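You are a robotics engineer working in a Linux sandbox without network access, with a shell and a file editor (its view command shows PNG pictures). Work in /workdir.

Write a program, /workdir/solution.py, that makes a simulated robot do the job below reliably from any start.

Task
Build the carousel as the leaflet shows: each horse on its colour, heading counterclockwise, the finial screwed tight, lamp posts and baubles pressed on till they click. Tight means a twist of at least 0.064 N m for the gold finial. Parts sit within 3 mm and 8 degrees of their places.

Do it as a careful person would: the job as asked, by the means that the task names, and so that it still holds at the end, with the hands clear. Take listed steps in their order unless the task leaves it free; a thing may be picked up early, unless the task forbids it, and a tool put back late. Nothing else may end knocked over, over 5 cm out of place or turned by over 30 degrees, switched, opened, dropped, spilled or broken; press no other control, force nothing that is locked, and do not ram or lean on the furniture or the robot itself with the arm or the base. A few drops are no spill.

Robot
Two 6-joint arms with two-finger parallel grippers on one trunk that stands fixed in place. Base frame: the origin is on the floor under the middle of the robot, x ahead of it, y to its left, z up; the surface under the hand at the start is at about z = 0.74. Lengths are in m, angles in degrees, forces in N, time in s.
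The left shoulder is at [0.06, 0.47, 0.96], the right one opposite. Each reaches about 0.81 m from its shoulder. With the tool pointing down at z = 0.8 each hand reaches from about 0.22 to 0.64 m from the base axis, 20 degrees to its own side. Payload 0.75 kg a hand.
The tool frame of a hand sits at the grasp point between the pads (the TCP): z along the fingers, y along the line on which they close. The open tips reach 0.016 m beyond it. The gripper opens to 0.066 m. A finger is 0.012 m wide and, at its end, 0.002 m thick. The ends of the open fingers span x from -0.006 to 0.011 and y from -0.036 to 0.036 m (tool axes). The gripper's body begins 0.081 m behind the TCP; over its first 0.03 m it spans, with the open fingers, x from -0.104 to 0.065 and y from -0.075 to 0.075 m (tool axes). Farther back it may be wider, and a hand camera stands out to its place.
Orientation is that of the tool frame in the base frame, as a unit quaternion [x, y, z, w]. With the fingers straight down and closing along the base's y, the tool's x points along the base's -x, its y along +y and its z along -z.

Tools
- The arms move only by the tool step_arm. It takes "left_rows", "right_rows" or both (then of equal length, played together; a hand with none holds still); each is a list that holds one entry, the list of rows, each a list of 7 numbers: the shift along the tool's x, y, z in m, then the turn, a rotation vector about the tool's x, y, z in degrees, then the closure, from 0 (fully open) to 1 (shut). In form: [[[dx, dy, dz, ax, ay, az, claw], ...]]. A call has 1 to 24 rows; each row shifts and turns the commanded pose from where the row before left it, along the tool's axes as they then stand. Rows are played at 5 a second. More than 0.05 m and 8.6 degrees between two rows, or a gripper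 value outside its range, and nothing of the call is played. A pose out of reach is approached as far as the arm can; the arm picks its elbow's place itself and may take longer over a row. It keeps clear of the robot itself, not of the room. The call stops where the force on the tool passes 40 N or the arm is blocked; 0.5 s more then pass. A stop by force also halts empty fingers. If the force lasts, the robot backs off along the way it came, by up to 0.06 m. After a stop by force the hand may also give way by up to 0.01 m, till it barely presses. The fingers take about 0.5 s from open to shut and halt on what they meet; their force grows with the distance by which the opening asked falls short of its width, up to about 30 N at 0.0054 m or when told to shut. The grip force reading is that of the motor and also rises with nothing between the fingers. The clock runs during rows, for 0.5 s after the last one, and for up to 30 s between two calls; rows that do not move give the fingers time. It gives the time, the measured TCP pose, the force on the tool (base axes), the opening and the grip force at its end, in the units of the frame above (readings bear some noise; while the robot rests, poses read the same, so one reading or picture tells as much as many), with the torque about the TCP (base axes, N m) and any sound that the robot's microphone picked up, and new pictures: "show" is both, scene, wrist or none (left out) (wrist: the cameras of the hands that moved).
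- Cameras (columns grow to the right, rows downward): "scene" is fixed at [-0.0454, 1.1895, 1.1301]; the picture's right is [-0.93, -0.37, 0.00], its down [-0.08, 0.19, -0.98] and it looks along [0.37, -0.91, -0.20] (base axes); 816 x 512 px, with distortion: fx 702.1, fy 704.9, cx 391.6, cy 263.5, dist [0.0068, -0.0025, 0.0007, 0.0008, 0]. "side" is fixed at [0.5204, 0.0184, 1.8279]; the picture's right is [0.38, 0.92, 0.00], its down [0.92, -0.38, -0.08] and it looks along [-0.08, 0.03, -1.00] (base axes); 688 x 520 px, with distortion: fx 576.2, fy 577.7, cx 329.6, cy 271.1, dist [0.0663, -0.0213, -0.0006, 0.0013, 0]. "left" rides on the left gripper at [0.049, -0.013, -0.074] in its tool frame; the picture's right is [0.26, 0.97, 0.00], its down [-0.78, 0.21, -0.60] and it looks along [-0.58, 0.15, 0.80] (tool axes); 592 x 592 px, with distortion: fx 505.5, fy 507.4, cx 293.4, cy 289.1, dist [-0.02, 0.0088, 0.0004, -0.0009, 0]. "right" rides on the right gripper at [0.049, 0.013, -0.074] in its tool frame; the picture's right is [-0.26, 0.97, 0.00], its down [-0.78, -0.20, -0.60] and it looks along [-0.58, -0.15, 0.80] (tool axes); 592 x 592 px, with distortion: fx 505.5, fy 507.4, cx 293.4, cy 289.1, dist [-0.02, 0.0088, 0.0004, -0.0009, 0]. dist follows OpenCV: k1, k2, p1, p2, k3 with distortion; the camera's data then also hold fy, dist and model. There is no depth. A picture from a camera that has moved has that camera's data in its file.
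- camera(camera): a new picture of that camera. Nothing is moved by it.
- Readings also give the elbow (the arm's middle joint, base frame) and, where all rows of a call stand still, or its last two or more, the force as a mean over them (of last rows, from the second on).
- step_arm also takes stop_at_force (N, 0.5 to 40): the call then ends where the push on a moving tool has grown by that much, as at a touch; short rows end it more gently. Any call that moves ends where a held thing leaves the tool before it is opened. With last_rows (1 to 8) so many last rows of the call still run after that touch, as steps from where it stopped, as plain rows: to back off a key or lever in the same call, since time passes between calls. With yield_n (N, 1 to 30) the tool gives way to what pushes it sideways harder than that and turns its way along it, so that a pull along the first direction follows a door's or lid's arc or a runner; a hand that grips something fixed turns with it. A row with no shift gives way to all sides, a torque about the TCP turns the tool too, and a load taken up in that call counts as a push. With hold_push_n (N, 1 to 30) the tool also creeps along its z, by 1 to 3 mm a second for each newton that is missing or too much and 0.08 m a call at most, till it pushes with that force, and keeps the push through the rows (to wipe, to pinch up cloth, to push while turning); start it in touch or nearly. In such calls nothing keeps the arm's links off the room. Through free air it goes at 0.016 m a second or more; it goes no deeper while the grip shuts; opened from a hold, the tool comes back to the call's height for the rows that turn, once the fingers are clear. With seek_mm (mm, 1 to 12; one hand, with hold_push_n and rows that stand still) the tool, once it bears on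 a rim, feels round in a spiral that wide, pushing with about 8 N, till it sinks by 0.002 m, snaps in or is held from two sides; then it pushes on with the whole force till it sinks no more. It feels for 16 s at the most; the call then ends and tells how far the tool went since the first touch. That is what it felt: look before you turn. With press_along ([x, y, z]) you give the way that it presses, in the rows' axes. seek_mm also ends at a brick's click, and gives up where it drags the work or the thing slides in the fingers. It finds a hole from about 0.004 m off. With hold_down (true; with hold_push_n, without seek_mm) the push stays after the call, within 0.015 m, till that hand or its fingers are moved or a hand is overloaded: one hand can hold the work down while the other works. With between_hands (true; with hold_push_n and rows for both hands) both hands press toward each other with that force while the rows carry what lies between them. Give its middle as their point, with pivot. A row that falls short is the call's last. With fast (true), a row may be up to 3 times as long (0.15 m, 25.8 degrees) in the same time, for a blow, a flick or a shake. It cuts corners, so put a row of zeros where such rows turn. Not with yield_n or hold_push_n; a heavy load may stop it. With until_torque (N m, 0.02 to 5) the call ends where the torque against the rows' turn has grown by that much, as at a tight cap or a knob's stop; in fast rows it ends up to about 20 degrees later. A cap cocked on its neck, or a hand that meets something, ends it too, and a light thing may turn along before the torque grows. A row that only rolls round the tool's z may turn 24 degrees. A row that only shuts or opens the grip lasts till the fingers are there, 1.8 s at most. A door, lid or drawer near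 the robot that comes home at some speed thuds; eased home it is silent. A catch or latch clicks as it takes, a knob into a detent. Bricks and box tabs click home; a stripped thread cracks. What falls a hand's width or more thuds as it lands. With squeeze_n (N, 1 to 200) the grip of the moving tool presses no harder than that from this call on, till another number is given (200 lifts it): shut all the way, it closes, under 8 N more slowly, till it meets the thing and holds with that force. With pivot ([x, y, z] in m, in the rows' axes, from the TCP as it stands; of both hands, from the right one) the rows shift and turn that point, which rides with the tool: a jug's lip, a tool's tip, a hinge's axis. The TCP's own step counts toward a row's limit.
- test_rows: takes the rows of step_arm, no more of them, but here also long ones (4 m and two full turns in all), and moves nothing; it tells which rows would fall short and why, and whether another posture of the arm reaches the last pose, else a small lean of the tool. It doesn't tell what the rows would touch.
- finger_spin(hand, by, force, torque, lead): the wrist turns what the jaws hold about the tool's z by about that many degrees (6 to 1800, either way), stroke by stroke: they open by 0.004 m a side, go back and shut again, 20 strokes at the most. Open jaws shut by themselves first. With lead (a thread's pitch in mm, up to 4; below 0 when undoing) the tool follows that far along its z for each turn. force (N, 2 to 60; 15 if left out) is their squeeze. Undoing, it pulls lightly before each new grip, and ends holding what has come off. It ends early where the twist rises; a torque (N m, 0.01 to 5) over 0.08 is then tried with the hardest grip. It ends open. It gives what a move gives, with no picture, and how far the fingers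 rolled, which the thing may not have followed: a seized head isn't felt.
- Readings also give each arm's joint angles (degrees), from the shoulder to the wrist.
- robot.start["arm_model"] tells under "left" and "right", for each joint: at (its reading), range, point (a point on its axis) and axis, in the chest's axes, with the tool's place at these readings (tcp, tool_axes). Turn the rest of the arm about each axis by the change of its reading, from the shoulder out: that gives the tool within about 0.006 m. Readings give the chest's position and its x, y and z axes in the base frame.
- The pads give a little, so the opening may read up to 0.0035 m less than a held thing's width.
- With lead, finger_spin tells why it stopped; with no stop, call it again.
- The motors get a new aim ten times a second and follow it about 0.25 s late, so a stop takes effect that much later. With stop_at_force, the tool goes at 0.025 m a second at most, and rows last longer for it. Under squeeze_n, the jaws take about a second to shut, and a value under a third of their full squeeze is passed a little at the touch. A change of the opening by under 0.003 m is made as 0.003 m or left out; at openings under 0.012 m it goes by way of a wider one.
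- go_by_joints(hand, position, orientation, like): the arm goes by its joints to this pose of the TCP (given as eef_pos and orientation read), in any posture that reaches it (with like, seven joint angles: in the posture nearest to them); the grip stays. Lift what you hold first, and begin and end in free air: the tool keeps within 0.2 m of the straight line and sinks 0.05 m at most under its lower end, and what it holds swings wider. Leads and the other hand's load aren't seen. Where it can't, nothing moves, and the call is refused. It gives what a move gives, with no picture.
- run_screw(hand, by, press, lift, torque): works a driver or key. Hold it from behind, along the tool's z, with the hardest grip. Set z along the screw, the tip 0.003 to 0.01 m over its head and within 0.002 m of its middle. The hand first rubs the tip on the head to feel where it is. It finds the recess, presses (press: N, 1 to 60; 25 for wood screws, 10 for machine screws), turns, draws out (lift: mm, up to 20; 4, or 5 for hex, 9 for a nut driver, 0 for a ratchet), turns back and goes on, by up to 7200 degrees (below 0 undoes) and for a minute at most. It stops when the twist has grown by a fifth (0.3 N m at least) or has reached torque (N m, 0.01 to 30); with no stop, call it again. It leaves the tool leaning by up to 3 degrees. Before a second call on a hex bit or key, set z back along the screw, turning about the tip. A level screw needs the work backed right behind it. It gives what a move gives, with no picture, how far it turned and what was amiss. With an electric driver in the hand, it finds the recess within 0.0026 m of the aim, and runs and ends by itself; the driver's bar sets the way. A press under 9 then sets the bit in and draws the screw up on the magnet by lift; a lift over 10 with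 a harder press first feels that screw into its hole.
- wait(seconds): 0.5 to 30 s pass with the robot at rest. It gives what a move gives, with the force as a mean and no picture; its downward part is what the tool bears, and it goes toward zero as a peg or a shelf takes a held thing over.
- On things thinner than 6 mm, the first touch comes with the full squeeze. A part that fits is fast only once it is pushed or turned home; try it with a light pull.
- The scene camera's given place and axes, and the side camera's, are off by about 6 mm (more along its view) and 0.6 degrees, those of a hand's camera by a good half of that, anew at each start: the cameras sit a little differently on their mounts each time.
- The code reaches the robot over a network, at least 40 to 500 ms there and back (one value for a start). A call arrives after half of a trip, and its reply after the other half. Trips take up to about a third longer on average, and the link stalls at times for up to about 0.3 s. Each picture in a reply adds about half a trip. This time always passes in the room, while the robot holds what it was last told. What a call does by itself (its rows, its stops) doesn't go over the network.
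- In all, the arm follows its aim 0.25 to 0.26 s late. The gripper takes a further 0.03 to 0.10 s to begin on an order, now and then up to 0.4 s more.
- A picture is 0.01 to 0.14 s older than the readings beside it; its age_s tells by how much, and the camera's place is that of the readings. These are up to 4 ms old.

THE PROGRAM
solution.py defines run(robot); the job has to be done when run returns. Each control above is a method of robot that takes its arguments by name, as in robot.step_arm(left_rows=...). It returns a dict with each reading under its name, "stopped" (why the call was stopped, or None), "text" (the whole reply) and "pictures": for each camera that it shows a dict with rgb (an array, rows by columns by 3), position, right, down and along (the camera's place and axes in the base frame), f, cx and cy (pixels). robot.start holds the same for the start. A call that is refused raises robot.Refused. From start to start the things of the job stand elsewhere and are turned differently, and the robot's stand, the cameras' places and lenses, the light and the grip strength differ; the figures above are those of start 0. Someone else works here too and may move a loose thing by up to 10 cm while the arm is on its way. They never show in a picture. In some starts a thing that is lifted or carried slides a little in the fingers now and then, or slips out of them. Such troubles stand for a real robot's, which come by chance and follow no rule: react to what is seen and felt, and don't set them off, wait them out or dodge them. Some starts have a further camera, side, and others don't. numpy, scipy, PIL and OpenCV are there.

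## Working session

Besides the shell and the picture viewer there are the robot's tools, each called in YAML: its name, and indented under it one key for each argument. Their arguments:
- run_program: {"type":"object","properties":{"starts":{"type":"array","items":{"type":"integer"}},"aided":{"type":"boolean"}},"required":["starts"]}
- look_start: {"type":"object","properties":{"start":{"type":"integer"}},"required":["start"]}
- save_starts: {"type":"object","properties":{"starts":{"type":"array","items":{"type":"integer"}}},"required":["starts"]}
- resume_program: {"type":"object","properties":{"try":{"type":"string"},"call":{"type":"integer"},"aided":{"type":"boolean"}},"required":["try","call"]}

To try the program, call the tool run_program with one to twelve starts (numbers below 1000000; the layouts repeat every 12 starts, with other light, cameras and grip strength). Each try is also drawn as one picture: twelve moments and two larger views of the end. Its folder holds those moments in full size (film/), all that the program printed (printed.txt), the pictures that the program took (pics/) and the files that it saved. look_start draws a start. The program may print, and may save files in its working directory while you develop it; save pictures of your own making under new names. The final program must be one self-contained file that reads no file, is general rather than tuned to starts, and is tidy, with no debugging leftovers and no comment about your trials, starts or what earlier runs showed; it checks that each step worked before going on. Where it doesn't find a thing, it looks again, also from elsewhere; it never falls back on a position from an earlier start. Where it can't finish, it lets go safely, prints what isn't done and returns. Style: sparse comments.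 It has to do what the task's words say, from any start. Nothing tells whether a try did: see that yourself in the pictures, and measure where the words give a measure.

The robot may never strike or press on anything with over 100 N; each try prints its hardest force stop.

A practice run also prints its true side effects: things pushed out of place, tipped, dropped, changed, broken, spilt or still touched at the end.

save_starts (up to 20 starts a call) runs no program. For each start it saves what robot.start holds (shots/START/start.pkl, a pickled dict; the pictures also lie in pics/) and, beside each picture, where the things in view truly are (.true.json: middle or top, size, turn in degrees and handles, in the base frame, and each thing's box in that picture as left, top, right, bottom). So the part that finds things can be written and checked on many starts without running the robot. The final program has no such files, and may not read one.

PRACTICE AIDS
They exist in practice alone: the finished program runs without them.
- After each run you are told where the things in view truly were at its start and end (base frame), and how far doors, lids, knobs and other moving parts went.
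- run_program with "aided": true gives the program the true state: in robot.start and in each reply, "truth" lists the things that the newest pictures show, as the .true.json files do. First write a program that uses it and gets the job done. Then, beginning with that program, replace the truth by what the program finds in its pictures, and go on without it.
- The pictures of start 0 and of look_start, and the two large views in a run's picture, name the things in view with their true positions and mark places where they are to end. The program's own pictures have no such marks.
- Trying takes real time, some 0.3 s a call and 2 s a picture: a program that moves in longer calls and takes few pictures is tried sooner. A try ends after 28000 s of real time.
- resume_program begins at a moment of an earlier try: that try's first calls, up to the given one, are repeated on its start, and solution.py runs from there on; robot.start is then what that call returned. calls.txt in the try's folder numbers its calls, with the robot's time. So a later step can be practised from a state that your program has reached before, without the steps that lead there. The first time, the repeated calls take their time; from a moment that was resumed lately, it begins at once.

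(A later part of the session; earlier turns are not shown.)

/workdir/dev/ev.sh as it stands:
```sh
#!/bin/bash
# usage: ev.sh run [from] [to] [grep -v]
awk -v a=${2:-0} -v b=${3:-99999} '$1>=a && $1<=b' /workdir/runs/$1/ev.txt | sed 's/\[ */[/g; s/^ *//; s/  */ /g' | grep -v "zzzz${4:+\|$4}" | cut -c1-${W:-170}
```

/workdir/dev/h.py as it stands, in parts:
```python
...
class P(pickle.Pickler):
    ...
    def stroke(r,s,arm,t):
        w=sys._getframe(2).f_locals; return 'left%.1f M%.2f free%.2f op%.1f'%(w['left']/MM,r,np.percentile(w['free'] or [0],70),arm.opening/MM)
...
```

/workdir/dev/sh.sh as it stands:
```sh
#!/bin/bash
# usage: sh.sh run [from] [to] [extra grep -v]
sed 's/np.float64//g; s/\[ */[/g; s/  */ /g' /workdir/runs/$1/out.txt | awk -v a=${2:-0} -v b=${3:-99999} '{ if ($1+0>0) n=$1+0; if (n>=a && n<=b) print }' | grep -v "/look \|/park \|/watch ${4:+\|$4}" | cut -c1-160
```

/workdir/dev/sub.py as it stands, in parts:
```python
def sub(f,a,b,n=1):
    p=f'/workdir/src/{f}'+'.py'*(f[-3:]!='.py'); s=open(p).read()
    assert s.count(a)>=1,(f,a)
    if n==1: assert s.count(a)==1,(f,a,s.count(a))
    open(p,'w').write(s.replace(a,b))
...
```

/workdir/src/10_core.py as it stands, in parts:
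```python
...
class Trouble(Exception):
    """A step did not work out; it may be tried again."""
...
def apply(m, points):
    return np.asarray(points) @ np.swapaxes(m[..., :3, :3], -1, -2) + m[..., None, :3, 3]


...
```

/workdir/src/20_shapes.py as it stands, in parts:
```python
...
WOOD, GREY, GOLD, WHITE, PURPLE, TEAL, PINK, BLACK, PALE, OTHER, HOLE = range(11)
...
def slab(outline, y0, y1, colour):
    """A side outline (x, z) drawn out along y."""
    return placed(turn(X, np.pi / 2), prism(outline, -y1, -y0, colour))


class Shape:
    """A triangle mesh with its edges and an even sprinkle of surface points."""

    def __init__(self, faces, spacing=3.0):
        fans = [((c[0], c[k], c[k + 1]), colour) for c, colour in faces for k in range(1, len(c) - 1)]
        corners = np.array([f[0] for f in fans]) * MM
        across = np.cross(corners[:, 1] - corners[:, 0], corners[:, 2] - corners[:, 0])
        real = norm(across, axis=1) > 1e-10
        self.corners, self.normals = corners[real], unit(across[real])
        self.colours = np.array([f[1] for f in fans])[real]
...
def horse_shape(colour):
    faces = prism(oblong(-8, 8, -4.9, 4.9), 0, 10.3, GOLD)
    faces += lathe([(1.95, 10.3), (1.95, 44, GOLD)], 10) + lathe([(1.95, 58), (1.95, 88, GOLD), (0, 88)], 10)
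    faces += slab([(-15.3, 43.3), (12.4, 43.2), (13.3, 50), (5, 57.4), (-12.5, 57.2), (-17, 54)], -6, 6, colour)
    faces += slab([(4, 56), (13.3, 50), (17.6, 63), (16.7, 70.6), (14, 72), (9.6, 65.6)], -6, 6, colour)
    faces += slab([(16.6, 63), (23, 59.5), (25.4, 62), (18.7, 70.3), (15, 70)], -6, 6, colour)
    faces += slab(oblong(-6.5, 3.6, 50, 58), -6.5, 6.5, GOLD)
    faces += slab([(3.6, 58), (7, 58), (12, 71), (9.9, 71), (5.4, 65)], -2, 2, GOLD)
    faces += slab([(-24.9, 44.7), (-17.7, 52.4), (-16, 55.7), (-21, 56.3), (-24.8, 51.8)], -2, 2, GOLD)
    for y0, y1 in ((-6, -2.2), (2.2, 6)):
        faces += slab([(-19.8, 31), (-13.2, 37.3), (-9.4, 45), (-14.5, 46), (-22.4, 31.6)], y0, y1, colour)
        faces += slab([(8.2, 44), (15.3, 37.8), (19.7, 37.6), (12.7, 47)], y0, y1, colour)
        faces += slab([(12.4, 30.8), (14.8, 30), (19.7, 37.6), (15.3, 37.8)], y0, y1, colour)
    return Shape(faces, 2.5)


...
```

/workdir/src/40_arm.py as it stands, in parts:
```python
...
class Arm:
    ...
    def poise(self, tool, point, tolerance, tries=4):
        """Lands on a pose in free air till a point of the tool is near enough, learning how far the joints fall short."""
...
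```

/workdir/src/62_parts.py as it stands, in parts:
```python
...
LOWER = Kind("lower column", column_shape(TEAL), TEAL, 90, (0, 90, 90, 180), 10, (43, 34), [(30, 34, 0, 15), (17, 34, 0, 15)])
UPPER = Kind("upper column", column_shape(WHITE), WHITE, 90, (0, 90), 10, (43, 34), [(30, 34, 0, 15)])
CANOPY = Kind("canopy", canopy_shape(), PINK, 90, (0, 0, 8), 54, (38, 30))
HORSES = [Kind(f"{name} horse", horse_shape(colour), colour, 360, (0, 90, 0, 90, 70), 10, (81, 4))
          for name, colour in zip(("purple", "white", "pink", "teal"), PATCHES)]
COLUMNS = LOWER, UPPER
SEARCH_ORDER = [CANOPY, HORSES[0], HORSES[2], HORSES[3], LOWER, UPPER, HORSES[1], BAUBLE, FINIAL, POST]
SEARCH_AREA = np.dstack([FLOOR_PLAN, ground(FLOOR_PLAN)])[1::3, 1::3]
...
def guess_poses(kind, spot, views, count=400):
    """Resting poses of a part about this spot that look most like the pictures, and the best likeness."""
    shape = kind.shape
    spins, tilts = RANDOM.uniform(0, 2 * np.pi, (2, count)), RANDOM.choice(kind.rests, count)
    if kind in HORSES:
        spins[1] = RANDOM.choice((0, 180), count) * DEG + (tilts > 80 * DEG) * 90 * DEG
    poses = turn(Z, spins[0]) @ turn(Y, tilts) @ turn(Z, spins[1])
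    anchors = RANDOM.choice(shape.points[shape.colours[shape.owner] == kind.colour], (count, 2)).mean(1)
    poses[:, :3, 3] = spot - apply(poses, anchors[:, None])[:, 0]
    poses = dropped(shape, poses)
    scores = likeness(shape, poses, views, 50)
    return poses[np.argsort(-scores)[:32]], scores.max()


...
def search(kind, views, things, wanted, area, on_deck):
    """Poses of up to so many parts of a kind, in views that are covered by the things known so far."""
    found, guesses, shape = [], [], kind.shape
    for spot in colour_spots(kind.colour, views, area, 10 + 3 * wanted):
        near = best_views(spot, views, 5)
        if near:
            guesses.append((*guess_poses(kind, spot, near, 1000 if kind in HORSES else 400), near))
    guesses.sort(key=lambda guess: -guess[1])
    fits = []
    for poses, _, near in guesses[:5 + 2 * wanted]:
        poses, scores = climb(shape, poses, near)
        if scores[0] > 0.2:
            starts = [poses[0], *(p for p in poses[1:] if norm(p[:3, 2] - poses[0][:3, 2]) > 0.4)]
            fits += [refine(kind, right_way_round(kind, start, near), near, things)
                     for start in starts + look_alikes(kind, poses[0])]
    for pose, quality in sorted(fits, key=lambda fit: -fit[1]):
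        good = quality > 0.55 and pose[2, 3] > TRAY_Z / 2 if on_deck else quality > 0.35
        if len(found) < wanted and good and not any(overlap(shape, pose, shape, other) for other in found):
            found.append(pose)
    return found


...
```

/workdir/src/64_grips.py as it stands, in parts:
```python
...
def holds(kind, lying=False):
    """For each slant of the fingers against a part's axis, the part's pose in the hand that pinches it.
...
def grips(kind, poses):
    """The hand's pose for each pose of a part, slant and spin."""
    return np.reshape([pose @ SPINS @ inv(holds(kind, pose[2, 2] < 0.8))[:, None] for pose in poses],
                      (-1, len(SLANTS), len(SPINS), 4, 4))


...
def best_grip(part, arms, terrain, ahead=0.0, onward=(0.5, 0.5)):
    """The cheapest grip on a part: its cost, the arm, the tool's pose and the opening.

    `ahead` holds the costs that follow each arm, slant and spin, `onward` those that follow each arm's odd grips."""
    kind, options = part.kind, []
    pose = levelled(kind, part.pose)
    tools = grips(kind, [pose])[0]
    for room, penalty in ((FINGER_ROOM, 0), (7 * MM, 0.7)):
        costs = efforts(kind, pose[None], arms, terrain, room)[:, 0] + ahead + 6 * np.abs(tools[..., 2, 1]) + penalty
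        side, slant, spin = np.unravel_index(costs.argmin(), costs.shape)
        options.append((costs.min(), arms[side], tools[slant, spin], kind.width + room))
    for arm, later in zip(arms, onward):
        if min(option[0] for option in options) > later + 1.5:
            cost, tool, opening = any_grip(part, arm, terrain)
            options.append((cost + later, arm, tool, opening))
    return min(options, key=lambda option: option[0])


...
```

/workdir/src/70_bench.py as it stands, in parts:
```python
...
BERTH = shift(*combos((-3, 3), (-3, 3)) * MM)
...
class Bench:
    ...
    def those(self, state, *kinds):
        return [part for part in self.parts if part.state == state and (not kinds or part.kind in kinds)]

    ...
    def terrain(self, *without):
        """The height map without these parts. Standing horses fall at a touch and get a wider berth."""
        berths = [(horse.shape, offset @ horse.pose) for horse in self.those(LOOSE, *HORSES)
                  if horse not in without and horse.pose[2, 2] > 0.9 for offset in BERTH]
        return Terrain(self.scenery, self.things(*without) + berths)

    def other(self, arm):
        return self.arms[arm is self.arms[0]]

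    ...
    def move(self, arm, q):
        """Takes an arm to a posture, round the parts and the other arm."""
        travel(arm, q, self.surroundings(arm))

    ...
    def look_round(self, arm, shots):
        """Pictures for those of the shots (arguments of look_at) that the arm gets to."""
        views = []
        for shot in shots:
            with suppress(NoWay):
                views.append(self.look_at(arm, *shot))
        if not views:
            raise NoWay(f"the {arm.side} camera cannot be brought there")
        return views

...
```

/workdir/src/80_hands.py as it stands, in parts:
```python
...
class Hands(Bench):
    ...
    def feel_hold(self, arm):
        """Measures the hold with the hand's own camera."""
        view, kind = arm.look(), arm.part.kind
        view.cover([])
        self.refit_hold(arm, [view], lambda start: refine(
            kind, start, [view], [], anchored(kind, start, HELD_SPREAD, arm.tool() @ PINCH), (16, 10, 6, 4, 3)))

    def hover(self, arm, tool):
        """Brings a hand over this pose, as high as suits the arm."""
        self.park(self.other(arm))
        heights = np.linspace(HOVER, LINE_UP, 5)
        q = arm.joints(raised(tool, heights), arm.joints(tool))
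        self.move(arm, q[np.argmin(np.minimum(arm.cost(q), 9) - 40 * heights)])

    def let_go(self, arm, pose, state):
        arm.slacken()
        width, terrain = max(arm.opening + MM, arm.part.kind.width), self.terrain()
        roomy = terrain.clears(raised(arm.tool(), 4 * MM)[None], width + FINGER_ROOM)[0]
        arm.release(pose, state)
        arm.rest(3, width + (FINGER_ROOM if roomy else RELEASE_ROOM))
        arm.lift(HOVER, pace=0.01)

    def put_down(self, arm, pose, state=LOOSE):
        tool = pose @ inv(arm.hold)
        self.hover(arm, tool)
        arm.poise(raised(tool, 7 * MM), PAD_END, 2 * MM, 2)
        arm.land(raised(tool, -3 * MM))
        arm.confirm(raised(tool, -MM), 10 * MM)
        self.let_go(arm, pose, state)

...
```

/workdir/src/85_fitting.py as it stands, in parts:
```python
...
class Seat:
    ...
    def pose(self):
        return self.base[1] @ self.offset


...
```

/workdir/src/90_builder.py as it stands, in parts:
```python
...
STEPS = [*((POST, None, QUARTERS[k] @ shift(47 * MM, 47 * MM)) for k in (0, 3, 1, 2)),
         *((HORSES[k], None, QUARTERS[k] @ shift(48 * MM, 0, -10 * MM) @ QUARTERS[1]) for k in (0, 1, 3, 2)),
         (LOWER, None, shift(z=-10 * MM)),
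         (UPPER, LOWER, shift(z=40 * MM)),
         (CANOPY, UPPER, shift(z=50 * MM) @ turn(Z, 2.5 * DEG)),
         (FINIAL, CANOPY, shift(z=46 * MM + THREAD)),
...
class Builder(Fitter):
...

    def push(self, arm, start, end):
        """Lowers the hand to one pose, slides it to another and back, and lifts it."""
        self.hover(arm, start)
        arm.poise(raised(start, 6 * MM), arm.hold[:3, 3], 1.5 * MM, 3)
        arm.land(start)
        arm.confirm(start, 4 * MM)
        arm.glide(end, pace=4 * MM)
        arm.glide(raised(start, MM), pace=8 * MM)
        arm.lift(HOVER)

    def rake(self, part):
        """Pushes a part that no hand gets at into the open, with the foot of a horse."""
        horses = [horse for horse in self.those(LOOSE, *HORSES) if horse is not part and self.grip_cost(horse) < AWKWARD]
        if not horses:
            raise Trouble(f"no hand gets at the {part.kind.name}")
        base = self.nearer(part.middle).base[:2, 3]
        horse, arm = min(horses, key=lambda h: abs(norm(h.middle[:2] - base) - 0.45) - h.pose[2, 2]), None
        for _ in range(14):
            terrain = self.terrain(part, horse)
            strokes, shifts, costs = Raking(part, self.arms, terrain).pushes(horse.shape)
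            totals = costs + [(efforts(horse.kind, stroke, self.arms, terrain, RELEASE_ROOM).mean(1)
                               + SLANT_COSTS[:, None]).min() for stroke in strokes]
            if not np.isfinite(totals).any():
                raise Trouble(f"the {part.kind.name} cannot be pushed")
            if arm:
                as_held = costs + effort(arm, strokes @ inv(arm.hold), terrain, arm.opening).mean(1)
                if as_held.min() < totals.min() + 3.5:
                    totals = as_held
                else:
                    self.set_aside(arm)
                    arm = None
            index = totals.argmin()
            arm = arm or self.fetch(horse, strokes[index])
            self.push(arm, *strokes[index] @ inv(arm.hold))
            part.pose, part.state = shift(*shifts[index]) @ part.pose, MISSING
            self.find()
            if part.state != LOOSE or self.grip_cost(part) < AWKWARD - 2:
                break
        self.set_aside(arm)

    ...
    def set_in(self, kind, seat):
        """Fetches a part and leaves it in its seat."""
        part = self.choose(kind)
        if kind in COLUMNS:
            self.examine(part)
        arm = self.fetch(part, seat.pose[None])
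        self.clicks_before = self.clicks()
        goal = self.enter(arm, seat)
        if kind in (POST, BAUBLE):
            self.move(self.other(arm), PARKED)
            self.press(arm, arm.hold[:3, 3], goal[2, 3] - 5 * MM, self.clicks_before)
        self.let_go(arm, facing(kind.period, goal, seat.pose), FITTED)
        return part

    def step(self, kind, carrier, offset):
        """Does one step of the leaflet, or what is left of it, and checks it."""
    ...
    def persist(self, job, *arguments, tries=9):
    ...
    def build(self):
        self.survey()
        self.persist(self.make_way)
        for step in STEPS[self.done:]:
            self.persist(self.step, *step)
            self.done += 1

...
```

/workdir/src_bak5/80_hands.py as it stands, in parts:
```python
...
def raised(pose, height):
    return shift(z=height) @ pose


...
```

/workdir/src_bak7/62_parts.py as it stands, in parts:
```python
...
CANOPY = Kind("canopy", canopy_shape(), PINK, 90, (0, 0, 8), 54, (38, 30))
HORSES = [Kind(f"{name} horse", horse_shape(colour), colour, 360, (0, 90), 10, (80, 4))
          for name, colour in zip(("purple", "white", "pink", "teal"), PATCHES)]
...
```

```bash
cd /workdir; grep -n "DECK\|KEY_SPOT" src/*.py | cut -c1-190; cat src/30_vision.py | sed -n 120,253p
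```

```text
src/20_shapes.py:7:DECK_RADIUS, KEY_SPOT = 79 * MM, np.array([90, 0, -22.5]) * MM
src/20_shapes.py:183:DECK, TRAY, BARREL = deck_shape(), tray_shape(), Shape(barrel_faces(OTHER))
src/30_vision.py:75:    return np.where(x * x + y * y < DECK_RADIUS ** 2, 0, np.where(on_tray, TRAY_Z, TABLE_Z))
src/60_deck.py:8:    colour = cast(eye, unit(np.c_[xy, 0 * xy[:, 0]] - eye), [(DECK, turn(Z, yaw))])[1].reshape(53, 53)
src/60_deck.py:34:    pose, met, count, firmness = fit_shape(DECK, start, [view], lambda p: (stiffness, gap(p, start)), others, reaches)
src/60_deck.py:39:    lever[:3, 3:] = -np.cross(camera[:3, 3] - DECK.middle, np.eye(3))
src/64_grips.py:124:    return (reach > 0.61) | (norm(points[..., :2] - KEY_SPOT[:2], axis=-1) < 0.17)
src/66_raking.py:39:        by_key = (points[..., 2] < KEY_SPOT[2]) & (norm(points[..., :2] - KEY_SPOT[:2], axis=-1) < 17 * MM)
src/66_raking.py:40:        return above.all(-1), (above | by_key & (norm(points[..., :2], axis=-1) > DECK_RADIUS + margin)).all(-1)
src/70_bench.py:5:ON_DECK = norm(SEARCH_AREA[..., :2], axis=2) < DECK_RADIUS
src/70_bench.py:8:DECK_IN_PLACE = DECK, np.eye(4)
src/70_bench.py:39:        return [DECK_IN_PLACE] + [(p.shape, p.pose) for p in self.those(LOOSE) + self.those(FITTED) if p not in without]
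src/70_bench.py:151:            view.cover([DECK_IN_PLACE])
src/70_bench.py:182:                area = ON_DECK if on_deck else WORK_AREA & (bare < 0.3 if kind is CANOPY else busy)
src/85_fitting.py:18:        return (self.carrier.shape, self.carrier.pose) if self.carrier else DECK_IN_PLACE
src/90_builder.py:20:    things, poses = [DECK_IN_PLACE], {None: np.eye(4)}
    def features(self, white):
        shade = np.log(cv2.GaussianBlur(np.float32(self.rgb), (0, 0), 0.8) + 6) - np.float32(white)
        return np.dstack([shade[..., 0] - shade[..., 1], shade[..., 2] - shade[..., 1], shade.max(2)])

    def classify(self, white):
        bins = [np.searchsorted((edges[1:] + edges[:-1]) / 2, feature)
                for edges, feature in zip((HUE_BINS, HUE_BINS, LIGHT_BINS), np.moveaxis(self.features(white), 2, 0))]
        self.shades = np.int32((bins[0] * len(HUE_BINS) + bins[1]) * len(LIGHT_BINS) + bins[2])

    def index(self, pixels):
        index = np.clip(pixels + 0.5, 0, self.size - 1).astype(int)
        return index[..., 1], index[..., 0]

    def share(self, pixels, colours):
        """How surely each pixel has the given colour."""
        return ODDS[colours, self.shades[self.index(pixels)]]

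    def cover(self, things):
        """Marks where these (shape, pose) pairs and the fingers stand in the picture."""
        self.covered = np.zeros(self.rgb.shape[:2], np.uint8)
        for shape, pose in [*things, *self.screens]:
            corners = apply(pose, shape.corners)
            facing = ((self.pose[:3, 3] - corners[:, 0]) * (shape.normals @ pose[:3, :3].T)).sum(1) > 0
            ahead = ((corners - self.pose[:3, 3]) @ self.pose[:3, 2]).max(1) > 0.01
            if self.holds(self.project(corners), -200).any():
                for triangle in np.int32(np.clip(self.project(corners[facing & ahead]), -3e4, 3e4)):
                    cv2.fillConvexPoly(self.covered, triangle, 1)
        self.covered = cv2.dilate(self.covered, np.ones((3, 3), np.uint8))

    def shows(self, pixels):
        return self.holds(pixels) & (self.covered[self.index(pixels)] == 0)

    def outline(self, shape, pose, others=(), pitch=5):
        """Points on the visible edges of a shape: place, picture normal and the colours behind and ahead."""
        eye = self.pose[:3, 3]
        facing = (((eye - pose[:3, 3]) @ pose[:3, :3] - shape.corners[:, 0]) * shape.normals).sum(1) > 0
        a, b = facing[shape.sides.T]
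        ends = apply(pose, shape.edges[(a != b) | (a & shape.marked)].reshape(-1, 3)).reshape(-1, 2, 3)
        ends = ends[((ends - eye) @ self.pose[:3, 2] > 0.01).any(1)]
        reach = np.maximum(norm(ends.mean(1) - eye, axis=1), 0.03)
        across = norm(np.cross(ends[:, 1] - ends[:, 0], unit(ends.mean(1) - eye)), axis=1)
        marks = np.r_[0, np.cumsum(across / reach * self.focal[0])]
        along = np.arange(pitch / 2, marks[-1], max(pitch, marks[-1] / 700))
        edge = np.searchsorted(marks, along) - 1
        step = ends[edge, 1] - ends[edge, 0]
        points = ends[edge, 0] + step * ((along - marks[edge]) / np.diff(marks)[edge])[:, None]
        pixels = self.project(points)
        tangents = unit(self.project(points + unit(step) * 1e-4) - pixels)
        normals = tangents[:, ::-1] * (1, -1)
        inside = self.holds(pixels, 5)
        points, pixels, normals = points[inside], pixels[inside], normals[inside]
        scene = [(shape, pose), *others, *self.screens]
        rays = self.rays(np.r_[pixels - 1.2 * normals, pixels + 1.2 * normals])
        far, colour, which = (v.reshape(2, -1) for v in cast(eye, rays, scene))
        depth = norm(points - eye, axis=1)
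        own = (which == 0) & (np.abs(far - depth) < 0.004 + 0.012 * depth)
        clear = (far > depth - 0.002) | own
        keep = own.any(0) & clear.all(0) & (colour[0] != colour[1])
        colour = np.where((which == 0) | (colour == colour[::-1]), colour, -1)
        keep &= ((colour >= 0) & (colour != OTHER)).any(0)
        return points[keep], normals[keep], colour[:, keep]

    def match(self, points, normals, colours, reach):
        """Looks along each normal for the edge; gives its pixel and a weight from 0 to 1."""
        steps = np.arange(-reach - 4, reach + 4.1)
        pixels = self.project(points)
        line = pixels[:, None] + normals[:, None] * steps[:, None]
        aside = normals[:, None, ::-1] * (1, -1)
        profile = np.log(6 + sum(cv2.remap(self.rgb, np.float32(line + k * aside), None, cv2.INTER_LINEAR)
                                 / 3 for k in (-1.2, 0, 1.2)))
        linear = np.exp(profile)
        slope = linear[:, 2:] - linear[:, :-2]
        slope = norm(slope, axis=2) + norm(slope - slope.mean(2, keepdims=True), axis=2)
        strength = slope[:, 3:-3]

        def sides(values):
            n = len(steps) - 8
            return ((values[:, 1:1 + n] + values[:, 2:2 + n]) / 2, (values[:, 6:6 + n] + values[:, 7:7 + n]) / 2)

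        fit = np.zeros_like(strength)
        light = sides(profile.mean(2))
        for side, colour in enumerate(colours):
            found = sides(self.share(line, np.maximum(colour, 0)[:, None]))
            contrast = np.where((colour == HOLE)[:, None], np.clip(3 * (light[1 - side] - light[side]), 0, 1),
                                found[side] * (1 - found[1 - side]))
            fit = np.maximum(fit, contrast * ((colour >= 0) & (colour != OTHER))[:, None])
        dark = np.maximum(*sides(self.share(line, BLACK))) * ~np.isin(colours, (BLACK, HOLE, OTHER)).any(0)[:, None]
        peak = (strength >= slope[:, 2:-4]) & (strength > slope[:, 4:-2]) & self.holds(line[:, 4:-4])
        merit = peak * (0.08 + 0.92 * fit) * (1 - 0.9 * dark) * np.minimum(strength / 25, 1)
        best = (merit * np.sqrt(strength) * np.exp(-0.7 * (steps[4:-4] / reach) ** 2)).argmax(1)
        rows = np.arange(len(points))
        before, top, after = (slope[rows, best + 3 + k] for k in (-1, 0, 1))
        offset = steps[best + 4] + np.clip(0.5 * (before - after) / (before - 2 * top + after - 1e-6), -1, 1)
        return pixels + normals * offset[:, None], merit[rows, best]

    def slopes(self, points, normals, about):
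        """How far each point moves along its picture normal per nudge of its body about a point."""
        local = (points - self.pose[:3, 3]) @ self.pose[:3, :3]
        pull = normals * self.focal / local[:, 2:]
        pull = np.c_[pull, -(pull * local[:, :2]).sum(1) / local[:, 2]] @ self.pose[:3, :3].T
        return np.c_[pull, np.cross(points - about, pull)]

    def evidence(self, shape, pose, others, reach, about, pitch=5):
        """Normal equations for a nudge of the shape, and how many of its edge points were seen and met."""
        points, normals, colours = self.outline(shape, pose, others, pitch)
        if len(points) < 4:
            return np.zeros((0, 6)), np.zeros(0), np.zeros(0)
        found, weight = self.match(points, normals, colours, reach)
        return self.slopes(points, normals, about), ((found - self.project(points)) * normals).sum(1), weight


def solve(slopes, offsets, weights, stiffness, pull, reach):
    """Robust least squares for a nudge; the prior has this stiffness and wants the nudge `pull`."""
    nudge, noise = np.zeros(6), max(0.5, reach / 5)
    for scale in (4, 2.5, 1.5, 1):
        w = weights / (1 + ((offsets - slopes @ nudge) / (noise * scale)) ** 2) ** 2 / noise ** 2 / 4
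        firmness = slopes.T @ (w[:, None] * slopes) + stiffness
        nudge = np.linalg.solve(firmness, slopes.T @ (w * offsets) + stiffness @ pull)
    return nudge, firmness


def fit_shape(shape, pose, views, prior, others=(), reaches=(8, 5, 3, 2)):
    """Fits a pose to the edges in the views. prior(pose) gives a stiffness and the nudge that it wants.

    Returns the pose, the share of edge points that were met, their number, and the pose's stiffness."""
    for reach in reaches:
        about = apply(pose, shape.middle[None])[0]
        slopes, offsets, weights = (np.concatenate(v) for v in zip(*(
            view.evidence(shape, pose, others, reach, about) for view in views)))
        nudge, firmness = solve(slopes, offsets, weights, *prior(pose), reach)
        pose = shift(*about) @ twist(nudge) @ shift(*-about) @ pose
    met = np.minimum(2 * weights, 1) / (1 + ((offsets - slopes @ nudge) / 1.2) ** 4)
    return pose, met.sum() / (len(met) + 3), len(met), firmness
```

```bash
cd /workdir; for r in runs/031_start1{09,10,11,12,13,14,15,16,17,18}; do echo "== $r $(tail -1 $r/ev.txt)"; grep -h "TROUBLE\|STOPPED\|REACH" $r/ev.txt | sed 's/  */ /g; s/ @ build persist/ @/; s/stopped in row//; s/; the commanded.*//' | cut -c1-130; done
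```

```text
== runs/031_start109 1218 t2056 ok cpu172
 141 t267 TROUBLE the bauble is not where it was @ persist make_way open_up rake find sight
== runs/031_start110 1126 t2138 ok cpu138
 212 t426 TROUBLE the lamp post is not where it was @ persist step set_in fetch grasp sight
 219 t439 TROUBLE the lamp post is not where it was @ find sight
== runs/031_start111 1579 t3123 ok cpu236
 310 t670 TROUBLE the lamp post is not where it was @ persist make_way open_up rake find sight
 320 t693 TROUBLE the purple horse is not where it was @ make_way open_up rake fetch grasp sight
 327 t705 TROUBLE the purple horse is not where it was @ find sight
 483 t1018 TROUBLE the right hand falls short @ persist make_way open_up rake push confirm
 586 t1205 TROUBLE the right arm finds no free way @ line_up watch move_to_best move travel cross
 697 t1418 TROUBLE the lamp post is not where it was @ persist step set_in fetch grasp sight
 704 t1431 TROUBLE the lamp post is not where it was @ find sight
 782 t1582 TROUBLE the purple horse slipped out of the hand @ set_in fetch grasp lift play take_stock
 790 t1594 TROUBLE the purple horse is not where it was @ find sight
 878 t1779 TROUBLE the teal horse is not where it was @ persist step set_in fetch grasp sight
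 919 t1859 TROUBLE the pink horse is not where it was @ persist step set_in fetch grasp sight
 926 t1871 TROUBLE the pink horse is not where it was @ find sight
1107 t2214 TROUBLE the canopy does not sit well @ step
== runs/031_start112 1148 t2105 ok cpu134
== runs/031_start113 1267 t2238 ok cpu179
 727 t1344 TROUBLE the right arm finds no free way @ fetch grasp park move travel cross
1104 t1959 TROUBLE the bauble is not where it was @ persist step set_in fetch grasp sight
1111 t1971 TROUBLE the bauble is not where it was @ find sight
== runs/031_start114 1109 t2287 ok cpu152
 80 t201 TROUBLE the bauble is not where it was @ make_way move_aside grasp sight
 87 t213 TROUBLE the bauble is not where it was @ find sight
== runs/031_start115  959 t1524 ok cpu118
 309 t510 TROUBLE the right arm finds no free way @ inspect watch move_to_best move travel cross
== runs/031_start116 1193 t1945 ok cpu150
== runs/031_start117 1163 t1837 ok cpu146
 527 t866 TROUBLE the lower column is not where it was @ persist step set_in fetch grasp sight
 534 t876 TROUBLE the lower column is not where it was @ find sight
== runs/031_start118 1146 t1856 ok cpu145
```

```bash
cd /workdir; for r in runs/031_start1{09,10,11,12,13,14,15,16,17,18,19}; do echo "$r n=$(grep -c resistance $r/ev.txt) $(grep resistance $r/ev.txt | tail -7 | sed 's/.*-> left//; s/ free/\//; s/ op.*//; s/ M/:/' | tr '\n' ' ')"; done | cut -c6-; W=130 bash dev/ev.sh 031_start111 765 935 "seek\|recover"; W=140 bash dev/ev.sh 031_start111 1060 1150
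```

```text
031_start109 n=35 0.0:0.13/0.14 0.0:0.13/0.14 0.0:0.13/0.14 0.0:0.12/0.14 0.0:0.14/0.14 0.0:0.29/0.14 0.0:0.27/0.14 
031_start110 n=30 0.0:0.12/0.12 0.1:0.10/0.12 0.0:0.14/0.12 0.0:0.07/0.12 0.0:0.12/0.12 0.0:0.22/0.12 0.0:0.32/0.12 
031_start111 n=26 0.8:0.12/0.15 0.6:0.17/0.15 0.7:0.16/0.15 0.3:0.14/0.15 0.3:0.13/0.15 0.4:0.29/0.15 0.2:0.32/0.15 
031_start112 n=42 0.0:0.14/0.13 0.0:0.14/0.13 0.0:0.13/0.13 0.0:0.11/0.13 0.0:0.16/0.13 0.0:0.25/0.13 0.0:0.33/0.13 
031_start113 n=39 0.1:0.13/0.13 0.0:0.13/0.13 0.2:0.13/0.13 0.0:0.12/0.13 0.0:0.17/0.13 0.0:0.27/0.13 0.0:0.28/0.13 
031_start114 n=41 0.2:0.11/0.11 0.3:0.10/0.11 0.1:0.10/0.11 0.0:0.10/0.11 0.0:0.17/0.11 0.0:0.29/0.11 0.0:0.30/0.11 
031_start115 n=31 0.3:0.08/0.11 0.2:0.10/0.11 0.1:0.11/0.11 0.1:0.04/0.11 0.0:0.18/0.11 0.2:0.34/0.11 0.0:0.28/0.11 
031_start116 n=42 0.2:0.12/0.13 0.3:0.11/0.13 0.1:0.12/0.13 0.1:0.13/0.13 0.0:0.18/0.13 0.1:0.28/0.13 0.1:0.27/0.13 
031_start117 n=38 0.4:0.12/0.13 0.3:0.02/0.13 0.4:0.12/0.13 0.3:0.07/0.13 0.2:0.13/0.13 0.1:0.23/0.13 0.4:0.31/0.13 
031_start118 n=44 0.0:0.18/0.13 0.0:0.22/0.13 0.0:0.21/0.13 0.0:0.24/0.13 0.0:0.21/0.13 0.0:0.22/0.13 0.0:0.26/0.13 
031_start119 n=31 0.3:0.13/0.12 0.1:0.12/0.12 0.0:0.13/0.12 0.0:0.14/0.12 0.0:0.16/0.12 0.2:0.29/0.12 0.0:0.27/0.12 
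766 t1549 sink -> True (0.8,-1.1,2.1)
770 t1556 HEARD snap
770 t1556 press -> clicks+1 z-floor 5.4 F[-4. 8. 17.]
773 t1560 step 4 purpleH ck=1560.4 cpu146 wall1754 mem298
773 t1560 grasp purpleH (-87.9,-442.5,-29.4) r az -104 lean 20 roll 1 camover op15
776 t1569 sight -> (-89.2,-442.5,-28.8) [true-(0.3,0.2,-4.9) tilt90 yaw-101 vs tilt81 yaw-96]
782 t1582 TROUBLE the purple horse slipped out of the hand @ set_in fetch grasp lift play take_stock
783 t1583 find purpleH
790 t1594 TROUBLE the purple horse is not where it was @ build persist find sight
790 t1594 step 4 purpleH ck=1594.5 cpu150 wall1781 mem298
790 t1594 grasp purpleH (-90.3,-450.4,-32.5) r az -100 lean 32 roll 0 camunder op15
793 t1604 sight -> (-90.2,-449.2,-32.2) [true-(0.3,-1.8,-1.5) tilt90 yaw-102 vs tilt88 yaw-132]
798 t1614 put_down (-72.0,-462.5,-50.0) tilt0 ()
804 t1628 grasp purpleH (-72.0,-462.3,-6.0) r az 52 lean 24 roll 0 camover op15
808 t1636 sight -> (-71.2,-463.5,-5.2) [true-(0.2,-0.3,-0.8) tilt0 yaw90 vs tilt0 yaw89]
823 t1666 line_up -> az 52 lean 25 roll 0 camover [true-(0.2,-0.9,0.1) tilt1 yaw90 vs tilt0 yaw90]
827 t1677 peck -> True (-0.2,0.6,5.6)
830 t1681 sink -> True (1.5,1.4,-0.0)
840 t1699 inspect -> (-0.3,-0.3,0.1) [-0.1 0.1 0.2] [true-(0.3,-1.7,-0.1) tilt0 yaw90 vs tilt0 yaw90]
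840 t1699 step 5 whiteH ck=1699.2 cpu158 wall1879 mem298
840 t1699 grasp whiteH (5.2,-225.4,-0.5) r az 142 lean 24 roll 0 camunder op15
845 t1714 sight -> (5.1,-225.1,-0.4) [true-(-0.0,-0.1,-0.6) tilt0 yaw-90 vs tilt0 yaw-90]
858 t1740 line_up -> az 52 lean 25 roll 0 camunder [true-(0.8,-1.3,-0.0) tilt1 yaw-180 vs tilt1 yaw179]
862 t1751 peck -> True (0.3,0.0,5.5)
865 t1755 sink -> True (-0.5,1.7,-0.4)
873 t1768 inspect -> (-0.2,0.3,0.1) [-0.2 -0. -0.2] [true-(1.2,-0.3,-0.1) tilt0 yaw180 vs tilt0 yaw179]
873 t1768 step 6 tealH ck=1767.6 cpu163 wall1945 mem298
873 t1768 grasp tealH (-200.9,-105.3,-6.0) r az 112 lean 15 roll 0 camover op15
878 t1779 TROUBLE the teal horse is not where it was @ persist step set_in fetch grasp sight
879 t1780 find tealH
885 t1791 sight -> (-195.4,-108.3,-6.3) [true-(-0.7,-0.4,0.3) tilt0 yaw50 vs tilt0 yaw50]
885 t1791 step 6 tealH ck=1790.9 cpu166 wall1965 mem298
885 t1791 grasp tealH (-195.4,-108.3,-6.3) r az 140 lean 14 roll 0 camover op15
887 t1796 sight -> (-195.5,-108.5,-7.0) [true-(-0.5,-0.2,1.0) tilt0 yaw50 vs tilt0 yaw50]
900 t1821 line_up -> az 89 lean 14 roll 0 camover [true-(-0.4,-0.4,-0.7) tilt1 yaw-4 vs tilt0 yaw-3]
905 t1834 peck -> True (-0.4,-0.4,6.1)
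908 t1838 sink -> True (2.1,1.2,3.0)
915 t1850 inspect -> (0.2,0.1,0.3) [-0.1 -0.1 -2. ] [true-(-0.2,-1.0,-0.3) tilt0 yaw-2 vs tilt0 yaw-2]
915 t1850 step 7 pinkH ck=1849.8 cpu169 wall2027 mem298
915 t1850 grasp pinkH (-157.4,-1.8,-6.0) r az 172 lean 0 roll 0 camover op15
919 t1859 TROUBLE the pink horse is not where it was @ persist step set_in fetch grasp sight
920 t1860 find pinkH
926 t1871 TROUBLE the pink horse is not where it was @ build persist find sight
926 t1871 step 7 pinkH ck=1871.2 cpu173 wall2046 mem298
926 t1871 grasp pinkH (-192.4,14.6,-43.4) r az -3 lean 14 roll 0 camunder op15
928 t1878 sight -> (-192.4,14.7,-43.7) [true-(0.1,-0.4,-0.3) tilt90 yaw87 vs tilt90 yaw87]
1061 t2127 sink -> True (1.0,1.3,-0.8)
1069 t2141 inspect -> (-0.7,1.0,1.2) [0. -0.2 -0. ] [true-(2.3,-1.8,-1.3) tilt0 yaw89 vs tilt0 yaw0]
1069 t2141 step 10 canopy ck=2140.8 cpu196 wall2309 mem298
1069 t2141 grasp canopy (-57.5,181.2,-15.6) r az 67 lean 32 roll 0 camover op41
1074 t2152 sight -> (-57.0,180.8,-14.6) [true-(0.0,0.2,-0.4) tilt0 yaw105 vs tilt0 yaw-75]
1080 t2164 feel_hold -> op27.8 [true-(0.4,-0.3,0.4) tilt0 yaw105 vs tilt0 yaw-75]
1088 t2179 line_up -> az 52 lean 32 roll 0 camover [true-(1.4,-1.2,-0.3) tilt1 yaw91 vs tilt0 yaw-88]
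1092 t2190 peck -> True (-0.1,-0.2,49.8)
1099 t2200 sink -> True (-0.5,1.0,-2.7)
1107 t2214 inspect -> (2.8,-0.5,-0.8) [-0.1 0.7 4.2] [true-(-0.2,-0.4,-0.5) tilt0 yaw96 vs tilt0 yaw-84]
1107 t2214 TROUBLE the canopy does not sit well @ build persist step
1107 t2214 recover 
1109 t2217 find 
1109 t2217 step 10 canopy ck=2217.2 cpu200 wall2387 mem298
1109 t2217 grasp canopy (1.2,1.4,103.5) r az 88 lean 24 roll 0 camover op41
1113 t2225 sight -> (0.7,0.7,103.4) [true-(0.3,0.3,-0.4) tilt0 yaw96 vs tilt0 yaw-84]
1119 t2237 feel_hold -> op28.2 [true-(-0.3,0.2,-0.4) tilt0 yaw96 vs tilt0 yaw-84]
1135 t2262 line_up -> az -6 lean 25 roll 0 camover [true-(1.4,-0.8,-0.4) tilt0 yaw1 vs tilt0 yaw-178]
1138 t2271 peck -> True (0.3,0.0,49.4)
1145 t2282 sink -> True (0.9,0.7,-0.8)
```

```bash
cd /workdir; bash dev/sh.sh 031_start119 247 268 refine | cut -c1-130 | uniq -c | cut -c4- | head -50; grep -c REFUSED runs/031_*/out.txt | tr '\n' ' '; grep -h REFUSED runs/031_*/out.txt | cut -c1-150 | sort | uniq -c
```

```text
   1 247 t464 look/n3 l op65.8 g0 F[-11. 7. 1.] tool [21.1 124.1 69.8]
   1 248 t470 cross/n3 l op65.8 g0 F[15. -10. -2.] tool [23.6 149.7 112.9]
   1 249 t473 cross/n3 l op65.8 g0 F[2. -5. 2.] tool [-372.5 308.5 258.6]
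   1 250 t476 cross/n3 l op65.8 g0 F[-1. 10. 2.] tool [-209.2 -24. 152.3]
   1 251 t477 cross/n3 l op65.8 g0 F[-5. 12. 3.] tool [-128.6 -67.6 50.9]
   1 252 t478 look/n3 l op65.8 g0 F[-5. 13. 5.] tool [-128.5 -68.1 50.7]
   1 # line_up -> az -31 lean 38 roll 1 camover [true-(0.2,-0.3,-0.2) tilt2 yaw161 vs tilt1 yaw127]
   1 253 t481 land/n3 r op12.6 g24 F[-8. -8. 2.] part [45.9 -46.5 9.7] tilt [-0.1 -0. ]
   1 254 t483 land/n3 r op12.6 g24 F[-8. -10. 2.] part [47.2 -47.7 9.3] tilt [-0.1 -0.2]
   1 255 t485 land/n3 r op12.6 g24 F[-9. -10. 2.] part [47.1 -47.6 2.1] tilt [0.1 -0. ]
   1 # peck -> True (0.1,-0.6,2.1)
   1 256 t486 look/n3 l op65.8 g0 F[-4. 12. 3.] tool [-128.5 -68.1 50.7]
   1 257 t487 sink/n3 r op12.6 g24 F[-5. -4. 4.] part [47.8 -47.3 0.9] tilt [-0.1 -0.1]
   1 258 t488 sink/n3 r op12.6 g24 F[-9. -9. 6.] part [48.3 -47.4 0.7] tilt [-0.2 0.2]
   1 # sink -> True (1.2,0.2,0.7)
   1 # TROUBLE the left arm finds no free way @ persist step set_in move travel cross
   1 Trouble: the left arm finds no free way.
   1 # recover 
   1 259 t493 lift/n3 l op65.8 g0 F[5. -13. -4.] tool [-128.1 -67.8 68.2]
   1 260 t494 lift/n3 r op12.6 g24 F[-1. -1. -5.] part [47.7 -47.2 22.1] tilt [-0.1 0.3]
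   1 # set_aside right
   1 # put_down (-211.5,-75.5,-50.0) tilt0 ()
   1 # TROUBLE the left arm finds no free way @ put_down hover park move travel cross
   1 261 t499 park/n3 r op12.6 g24 F[0. -1. -5.] part [46.9 -47.4 29.5] tilt [0.2 0.4]
   1 262 t501 cross/n3 r op12.6 g24 F[7. 0. 2.] part [-169.1 -367.9 219.4] tilt [-37.7 -2.2]
   1 263 t504 cross/n3 l op65.8 g0 F[6. -1. 2.] tool [-189.1 571.8 259.3]
   1 264 t506 cross/n3 r op12.6 g24 F[-7. -9. 2.] part [-212.3 -75.5 -14.9] tilt [-0.2 0.2]
   1 265 t509 land/n3 r op12.6 g24 F[7. 9. -5.] part [-211.4 -74.7 -43. ] tilt [-0.2 -0.1]
   1 266 t511 land/n3 r op12.6 g24 F[7. 10. -3.] part [-211. -75.3 -50.5] tilt [-0.1 -0.2]
   1 267 t512 slacken/n3 r op12.6 g24 F[1. 1. -1.] part [-211. -75.2 -50.5] tilt [-0.1 -0.2]
   1 268 t513 let_go/n3 r op24.6 g0 F[0. 0. -2.] tool [-203.5 -65.9 -5.7]
runs/031_start108/out.txt:38 runs/031_start109/out.txt:27 runs/031_start110/out.txt:21 runs/031_start111/out.txt:46 runs/031_start112/out.txt:15 runs/031_start113/out.txt:20 runs/031_start114/out.txt:13 runs/031_start115/out.txt:13 runs/031_start116/out.txt:20 runs/031_start117/out.txt:18 runs/031_start118/out.txt:9 runs/031_start119/out.txt:8     248 REFUSED go_by_joints it found no way there; nothing moved
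```

```bash
cd /workdir/dev; cat > t83.py <<'E'
from h import *
k=HORSES[0]; pts=np.r_[k.shape.points,k.shape.vertices]; body=cKDTree(pts[(norm(pts[:,:2],axis=1)>2.5*MM)])
F=np.r_[FINGER.vertices,Shape([(c/MM,BLACK) for c in FINGER.corners],1.5).points]; F=F[F[:,2]>-.05]
for lying in(False,True):
    T=SPINS@inv(holds(k,lying))[:,None]
    print('lying',lying)
    for i,s in enumerate(SLANTS):
        d=np.min([body.query(apply(T[i],(F+(0,o,0))*(1,sg,1)))[0].min(1) for o in(1.5*MM,7.5*MM) for sg in(1,-1)],0)/MM
        if d.min()<4: print('%4d'%round(s/DEG),''.join('%d'%min(x,9) for x in d))
E
python3 t83.py
```

```text
lying False
  75 333333333333333444444455555444444433333333333333
  90 000000000000011222334444444443322211000000000000
 105 000000000000000011222122322122211000000000000000
 120 000000000000000000000000000000000000000000000000
 135 000000000000000000000000000000000000000000000000
 -75 555444444444433444344444444444344433444444444455
 -90 444443333211110000000000000000000001111233334444
-105 444332221100000000000000000000000000000012223344
-120 000000000000000000000000000000000000000000000000
-135 000000000000000000000000000000000000000000000000
lying True
  15 544444434444555666777888888877766655544433444444
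  75 333333333333344444566788888766544444333333333333
  90 000000000000012333444556665544433321000000000000
 105 000000000000001223444444544444432210000000000000
 120 000000000000000120000000000000002100000000000000
 135 000000000000000000000000000000000000000000000000
 -15 888877766655544433444444544444434444555666777888
 -75 888766544444333333433444444433433433344444566788
 -90 665544433322101000000000000000000010122333444556
-105 666554433220000000000000000000000000001233445566
-120 300000133210000000000000000000000000001233100000
-135 000000000000000000000000000000000000000000000000
```

```bash
cd /workdir/dev; cat sub.py; cat > e1.py <<'E'
from sub import *
sub('20_shapes.py','''    faces += slab([(-24.9, 44.7), (-17.7, 52.4), (-16, 55.7), (-21, 56.3), (-24.8, 51.8)], -2, 2, GOLD)
    for y0, y1 in ((-6, -2.2), (2.2, 6)):
        faces += slab([(-19.8, 31), (-13.2, 37.3), (-9.4, 45), (-14.5, 46), (-22.4, 31.6)], y0, y1, colour)
        faces += slab([(8.2, 44), (15.3, 37.8), (19.7, 37.6), (12.7, 47)], y0, y1, colour)
        faces += slab([(12.4, 30.8), (14.8, 30), (19.7, 37.6), (15.3, 37.8)], y0, y1, colour)
    return Shape(faces, 2.5)
''','''    frills = slab([(-24.9, 44.7), (-17.7, 52.4), (-16, 55.7), (-21, 56.3), (-24.8, 51.8)], -2, 2, GOLD)
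    for y0, y1 in ((-6, -2.2), (2.2, 6)):
        frills += slab([(-19.8, 31), (-13.2, 37.3), (-9.4, 45), (-14.5, 46), (-22.4, 31.6)], y0, y1, colour)
        frills += slab([(8.2, 44), (15.3, 37.8), (19.7, 37.6), (12.7, 47)], y0, y1, colour)
        frills += slab([(12.4, 30.8), (14.8, 30), (19.7, 37.6), (15.3, 37.8)], y0, y1, colour)
    shape = Shape(faces + frills, 2.5)
    shape.tips = Shape(faces).tips
    return shape
''')
sub('20_shapes.py','''"""A triangle mesh with its edges and an even sprinkle of surface points."""''',
 '''"""A triangle mesh with its edges, an even sprinkle of surface points and the tips that it can rest on."""''')
sub('62_parts.py','360, (0, 90, 0, 90, 70), 10','360, (0, 90), 10')
sub('62_parts.py','''COLUMNS = LOWER, UPPER
''','''HORSE_RESTS = np.array([(0, 0), (0, 180), (90, 90), (90, -90), (90, 180), (73, 0)]) * DEG
COLUMNS = LOWER, UPPER
''')
sub('62_parts.py','''        spins[1] = RANDOM.choice((0, 180), count) * DEG + (tilts > 80 * DEG) * 90 * DEG
''','''        tilts, spins[1] = RANDOM.choice(HORSE_RESTS, count).T
''')
sub('62_parts.py','1000 if kind in HORSES else 400','1500 if kind in HORSES else 400')
sub('64_grips.py','''    tools = grips(kind, [pose])[0]
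    for room''','''    tools = grips(kind, [pose])[0]
    if kind in HORSES:
        forward, _, upward = np.moveaxis(tools[..., :3, 2] @ pose[:3, :3], -1, 0)
        head_in_way = (forward < -0.3) & (upward > -0.2)
        ahead = ahead + np.where(head_in_way, np.inf, 4 * np.maximum(upward + 0.2, 0))
    for room''')
sub('70_bench.py','''Standing horses fall at a touch and get a wider berth."""
        berths = [(horse.shape, offset @ horse.pose) for horse in self.those(LOOSE, *HORSES)
                  if horse not in without and horse.pose[2, 2] > 0.9 for offset in BERTH]''',
'''Standing horses tip at a touch and get a wider berth."""
        berths = [(horse.shape, offset @ horse.pose) for horse in self.those(LOOSE, *HORSES) + self.those(FITTED, *HORSES)
                  if horse not in without and horse.pose[2, 2] > 0.9 for offset in BERTH]''')
sub('80_hands.py','''    def let_go(self''','''    def carry(self, arm, pose):
        """Brings the part in a hand over this pose. A horse swings easily about its thin pole and is measured there."""
        self.hover(arm, pose @ inv(arm.hold))
        if arm.part.kind in HORSES:
            before = arm.hold
            self.feel_hold(arm)
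            if norm(gap(before, arm.hold)[3:]) > 10 * DEG:
                raise Trouble(f"the {arm.part.kind.name} has swung in the fingers")

    def let_go(self''')
sub('80_hands.py','''        tool = pose @ inv(arm.hold)
        self.hover(arm, tool)
        arm.poise(raised(tool, 7''','''        self.carry(arm, pose)
        tool = pose @ inv(arm.hold)
        arm.poise(raised(tool, 7''')
sub('90_builder.py','''    def push(self, arm, start, end):
        """Lowers the hand to one pose, slides it to another and back, and lifts it."""
        self.hover(arm, start)
''','''    def push(self, arm, stroke):
        """Lowers the part in the hand to one pose, slides it to another and back, and lifts it."""
        self.carry(arm, stroke[0])
        start, end = stroke @ inv(arm.hold)
''')
sub('90_builder.py','self.push(arm, *strokes[index] @ inv(arm.hold))','self.push(arm, strokes[index])')
sub('90_builder.py','''            self.move(self.other(arm), PARKED)
''','''            with suppress(NoWay):
                self.move(self.other(arm), PARKED)
''')
sub('90_builder.py','''            self.persist(self.step, *step)
            self.done += 1''','''            # The fingers work between the horses for the columns, so these are checked again before they are roofed in.
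            rechecks = [earlier for earlier in STEPS if step[0] is CANOPY and earlier[0] in HORSES]
            for arguments in (*rechecks, step):
                self.persist(self.step, *arguments)
            self.done += 1''')
E
python3 e1.py; cat dry.py | head -60
```

```text
def sub(f,a,b,n=1):
    p=f'/workdir/src/{f}'+'.py'*(f[-3:]!='.py'); s=open(p).read()
    assert s.count(a)>=1,(f,a)
    if n==1: assert s.count(a)==1,(f,a,s.count(a))
    open(p,'w').write(s.replace(a,b))
def cut(f,a,b,new):
    p=f'/workdir/src/{f}'+'.py'*(f[-3:]!='.py'); s=open(p).read()
    i=s.index(a); j=s.index(b,i) if b else len(s)
    open(p,'w').write(s[:i]+new+s[j:])
"""dry run of the planning on a kinematic mock, no vision"""
from x import *
from mock import Mock
import traceback
class M(Mock):
    def step_arm(s,show=None,**k):
        r=Mock.step_arm(s,None,**k); s.t=getattr(s,'t',0)+.8
        for h in ('left','right'):
            if h+'_rows' in k: s.t+=.2*len(k[h+'_rows'][0])
            if s.o[h]<1e-4: r[h+'_opening']=s.width
        return r
    def go_by_joints(s,**k):
        s.t=getattr(s,'t',0)+2.2; r=Mock.go_by_joints(s,**k)
        for h in ('left','right'):
            if s.o[h]<1e-4: r[h+'_opening']=s.width
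        return r
class V:
    def __init__(s): s.screens=[]
    def cover(s,*a): pass
Arm.look=lambda arm:(arm.rest(),V())[1]
class Dry(Builder):
    def persist(s,job,*a): return Builder.persist(s,job,*a,tries=3)
    n=0; log=''
    def say(s,t): s.log+=t+' '
    def sight(s,p,v,*a): pass
    def feel_hold(s,a): pass
    def witness(s,w): return w.look()
    def register(s,v,seat): return v
    def measure(s,p,pose,v,spread=None):
        if p.kind is FINIAL and spread==(1.5,1.5,2,2,2,2): return raised(pose,-3*MM),.8
        return pose,.8
    def wind(s,arm,f,h,t): s.say('stroke%d'%((len(t)-1)*7.5))
    def square_up(s,c,pose,*a): return pose
    def survey(s): pass
    def find(s):
        for p in s.those(MISSING):
            spot=np.r_[p.middle[:2],ground(p.middle)]; s.look_at(s.nearer(spot),spot,.27); p.state=LOOSE
            if p.pose[2,2]<.95: p.pose=dropped(p.shape,(shift(*p.middle)@turn(Z,np.arctan2(p.pose[1,2],p.pose[0,2]))@turn(Y,p.kind.rests[1])@shift(*-p.shape.middle))[None])[0]
            s.say('->(%d,%d)'%tuple(p.middle[:2]/MM))
    def clicks(s): return s.n
    def press(s,*a): s.n+=1
    def grasp(s,arm,part,tool,opening):
        s.robot.width=.023 if part.kind is FINIAL else part.kind.width-MM
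        s.say('%s:%s%d'%(''.join(w[:2] for w in part.kind.name.split()),arm.side[0],np.arccos(-tool[2,2])/DEG)); return Builder.grasp(s,arm,part,tool,opening)
    def put_down(s,arm,pose,*a): s.say('?' if a else 'v' if pose[2,2]>.9 else '_'); Builder.put_down(s,arm,pose,*a)
    def rake(s,p): s.say('RAKE(%d,%d)'%tuple(p.middle[:2]/MM)); Builder.rake(s,p)
    def sink(s,arm,goal): s.say('=%d'%(np.arccos(-arm.tool()[2,2])/DEG)); return Builder.sink(s,arm,goal)
    def recover(s): s.say('RECOVER'); Builder.recover(s)
import lib
_init=Trouble.__init__
def ti(s,*a):
    _init(s,*a); print('   at',' '.join(f.name for f in traceback.extract_stack()[4:-1]))
Trouble.__init__=ti
lib.refine=lambda kind,start,*a,**k:(start,.8)
if __name__=='__main__':
  for s in map(int,sys.argv[1:]):
    r=M(s); r.start=pickle.load(open(f'/workdir/dev/known{s}.pkl','rb'))['start']; b=fill(Dry(r),s); t0=time.process_time()
    try: b.build(); b.withdraw()
    except Trouble as e: print('FAIL',e); pickle.dump([(p.pose,p.state) for p in b.parts],open(f'fail{s}.pkl','wb'))
    except Exception: traceback.print_exc()
```

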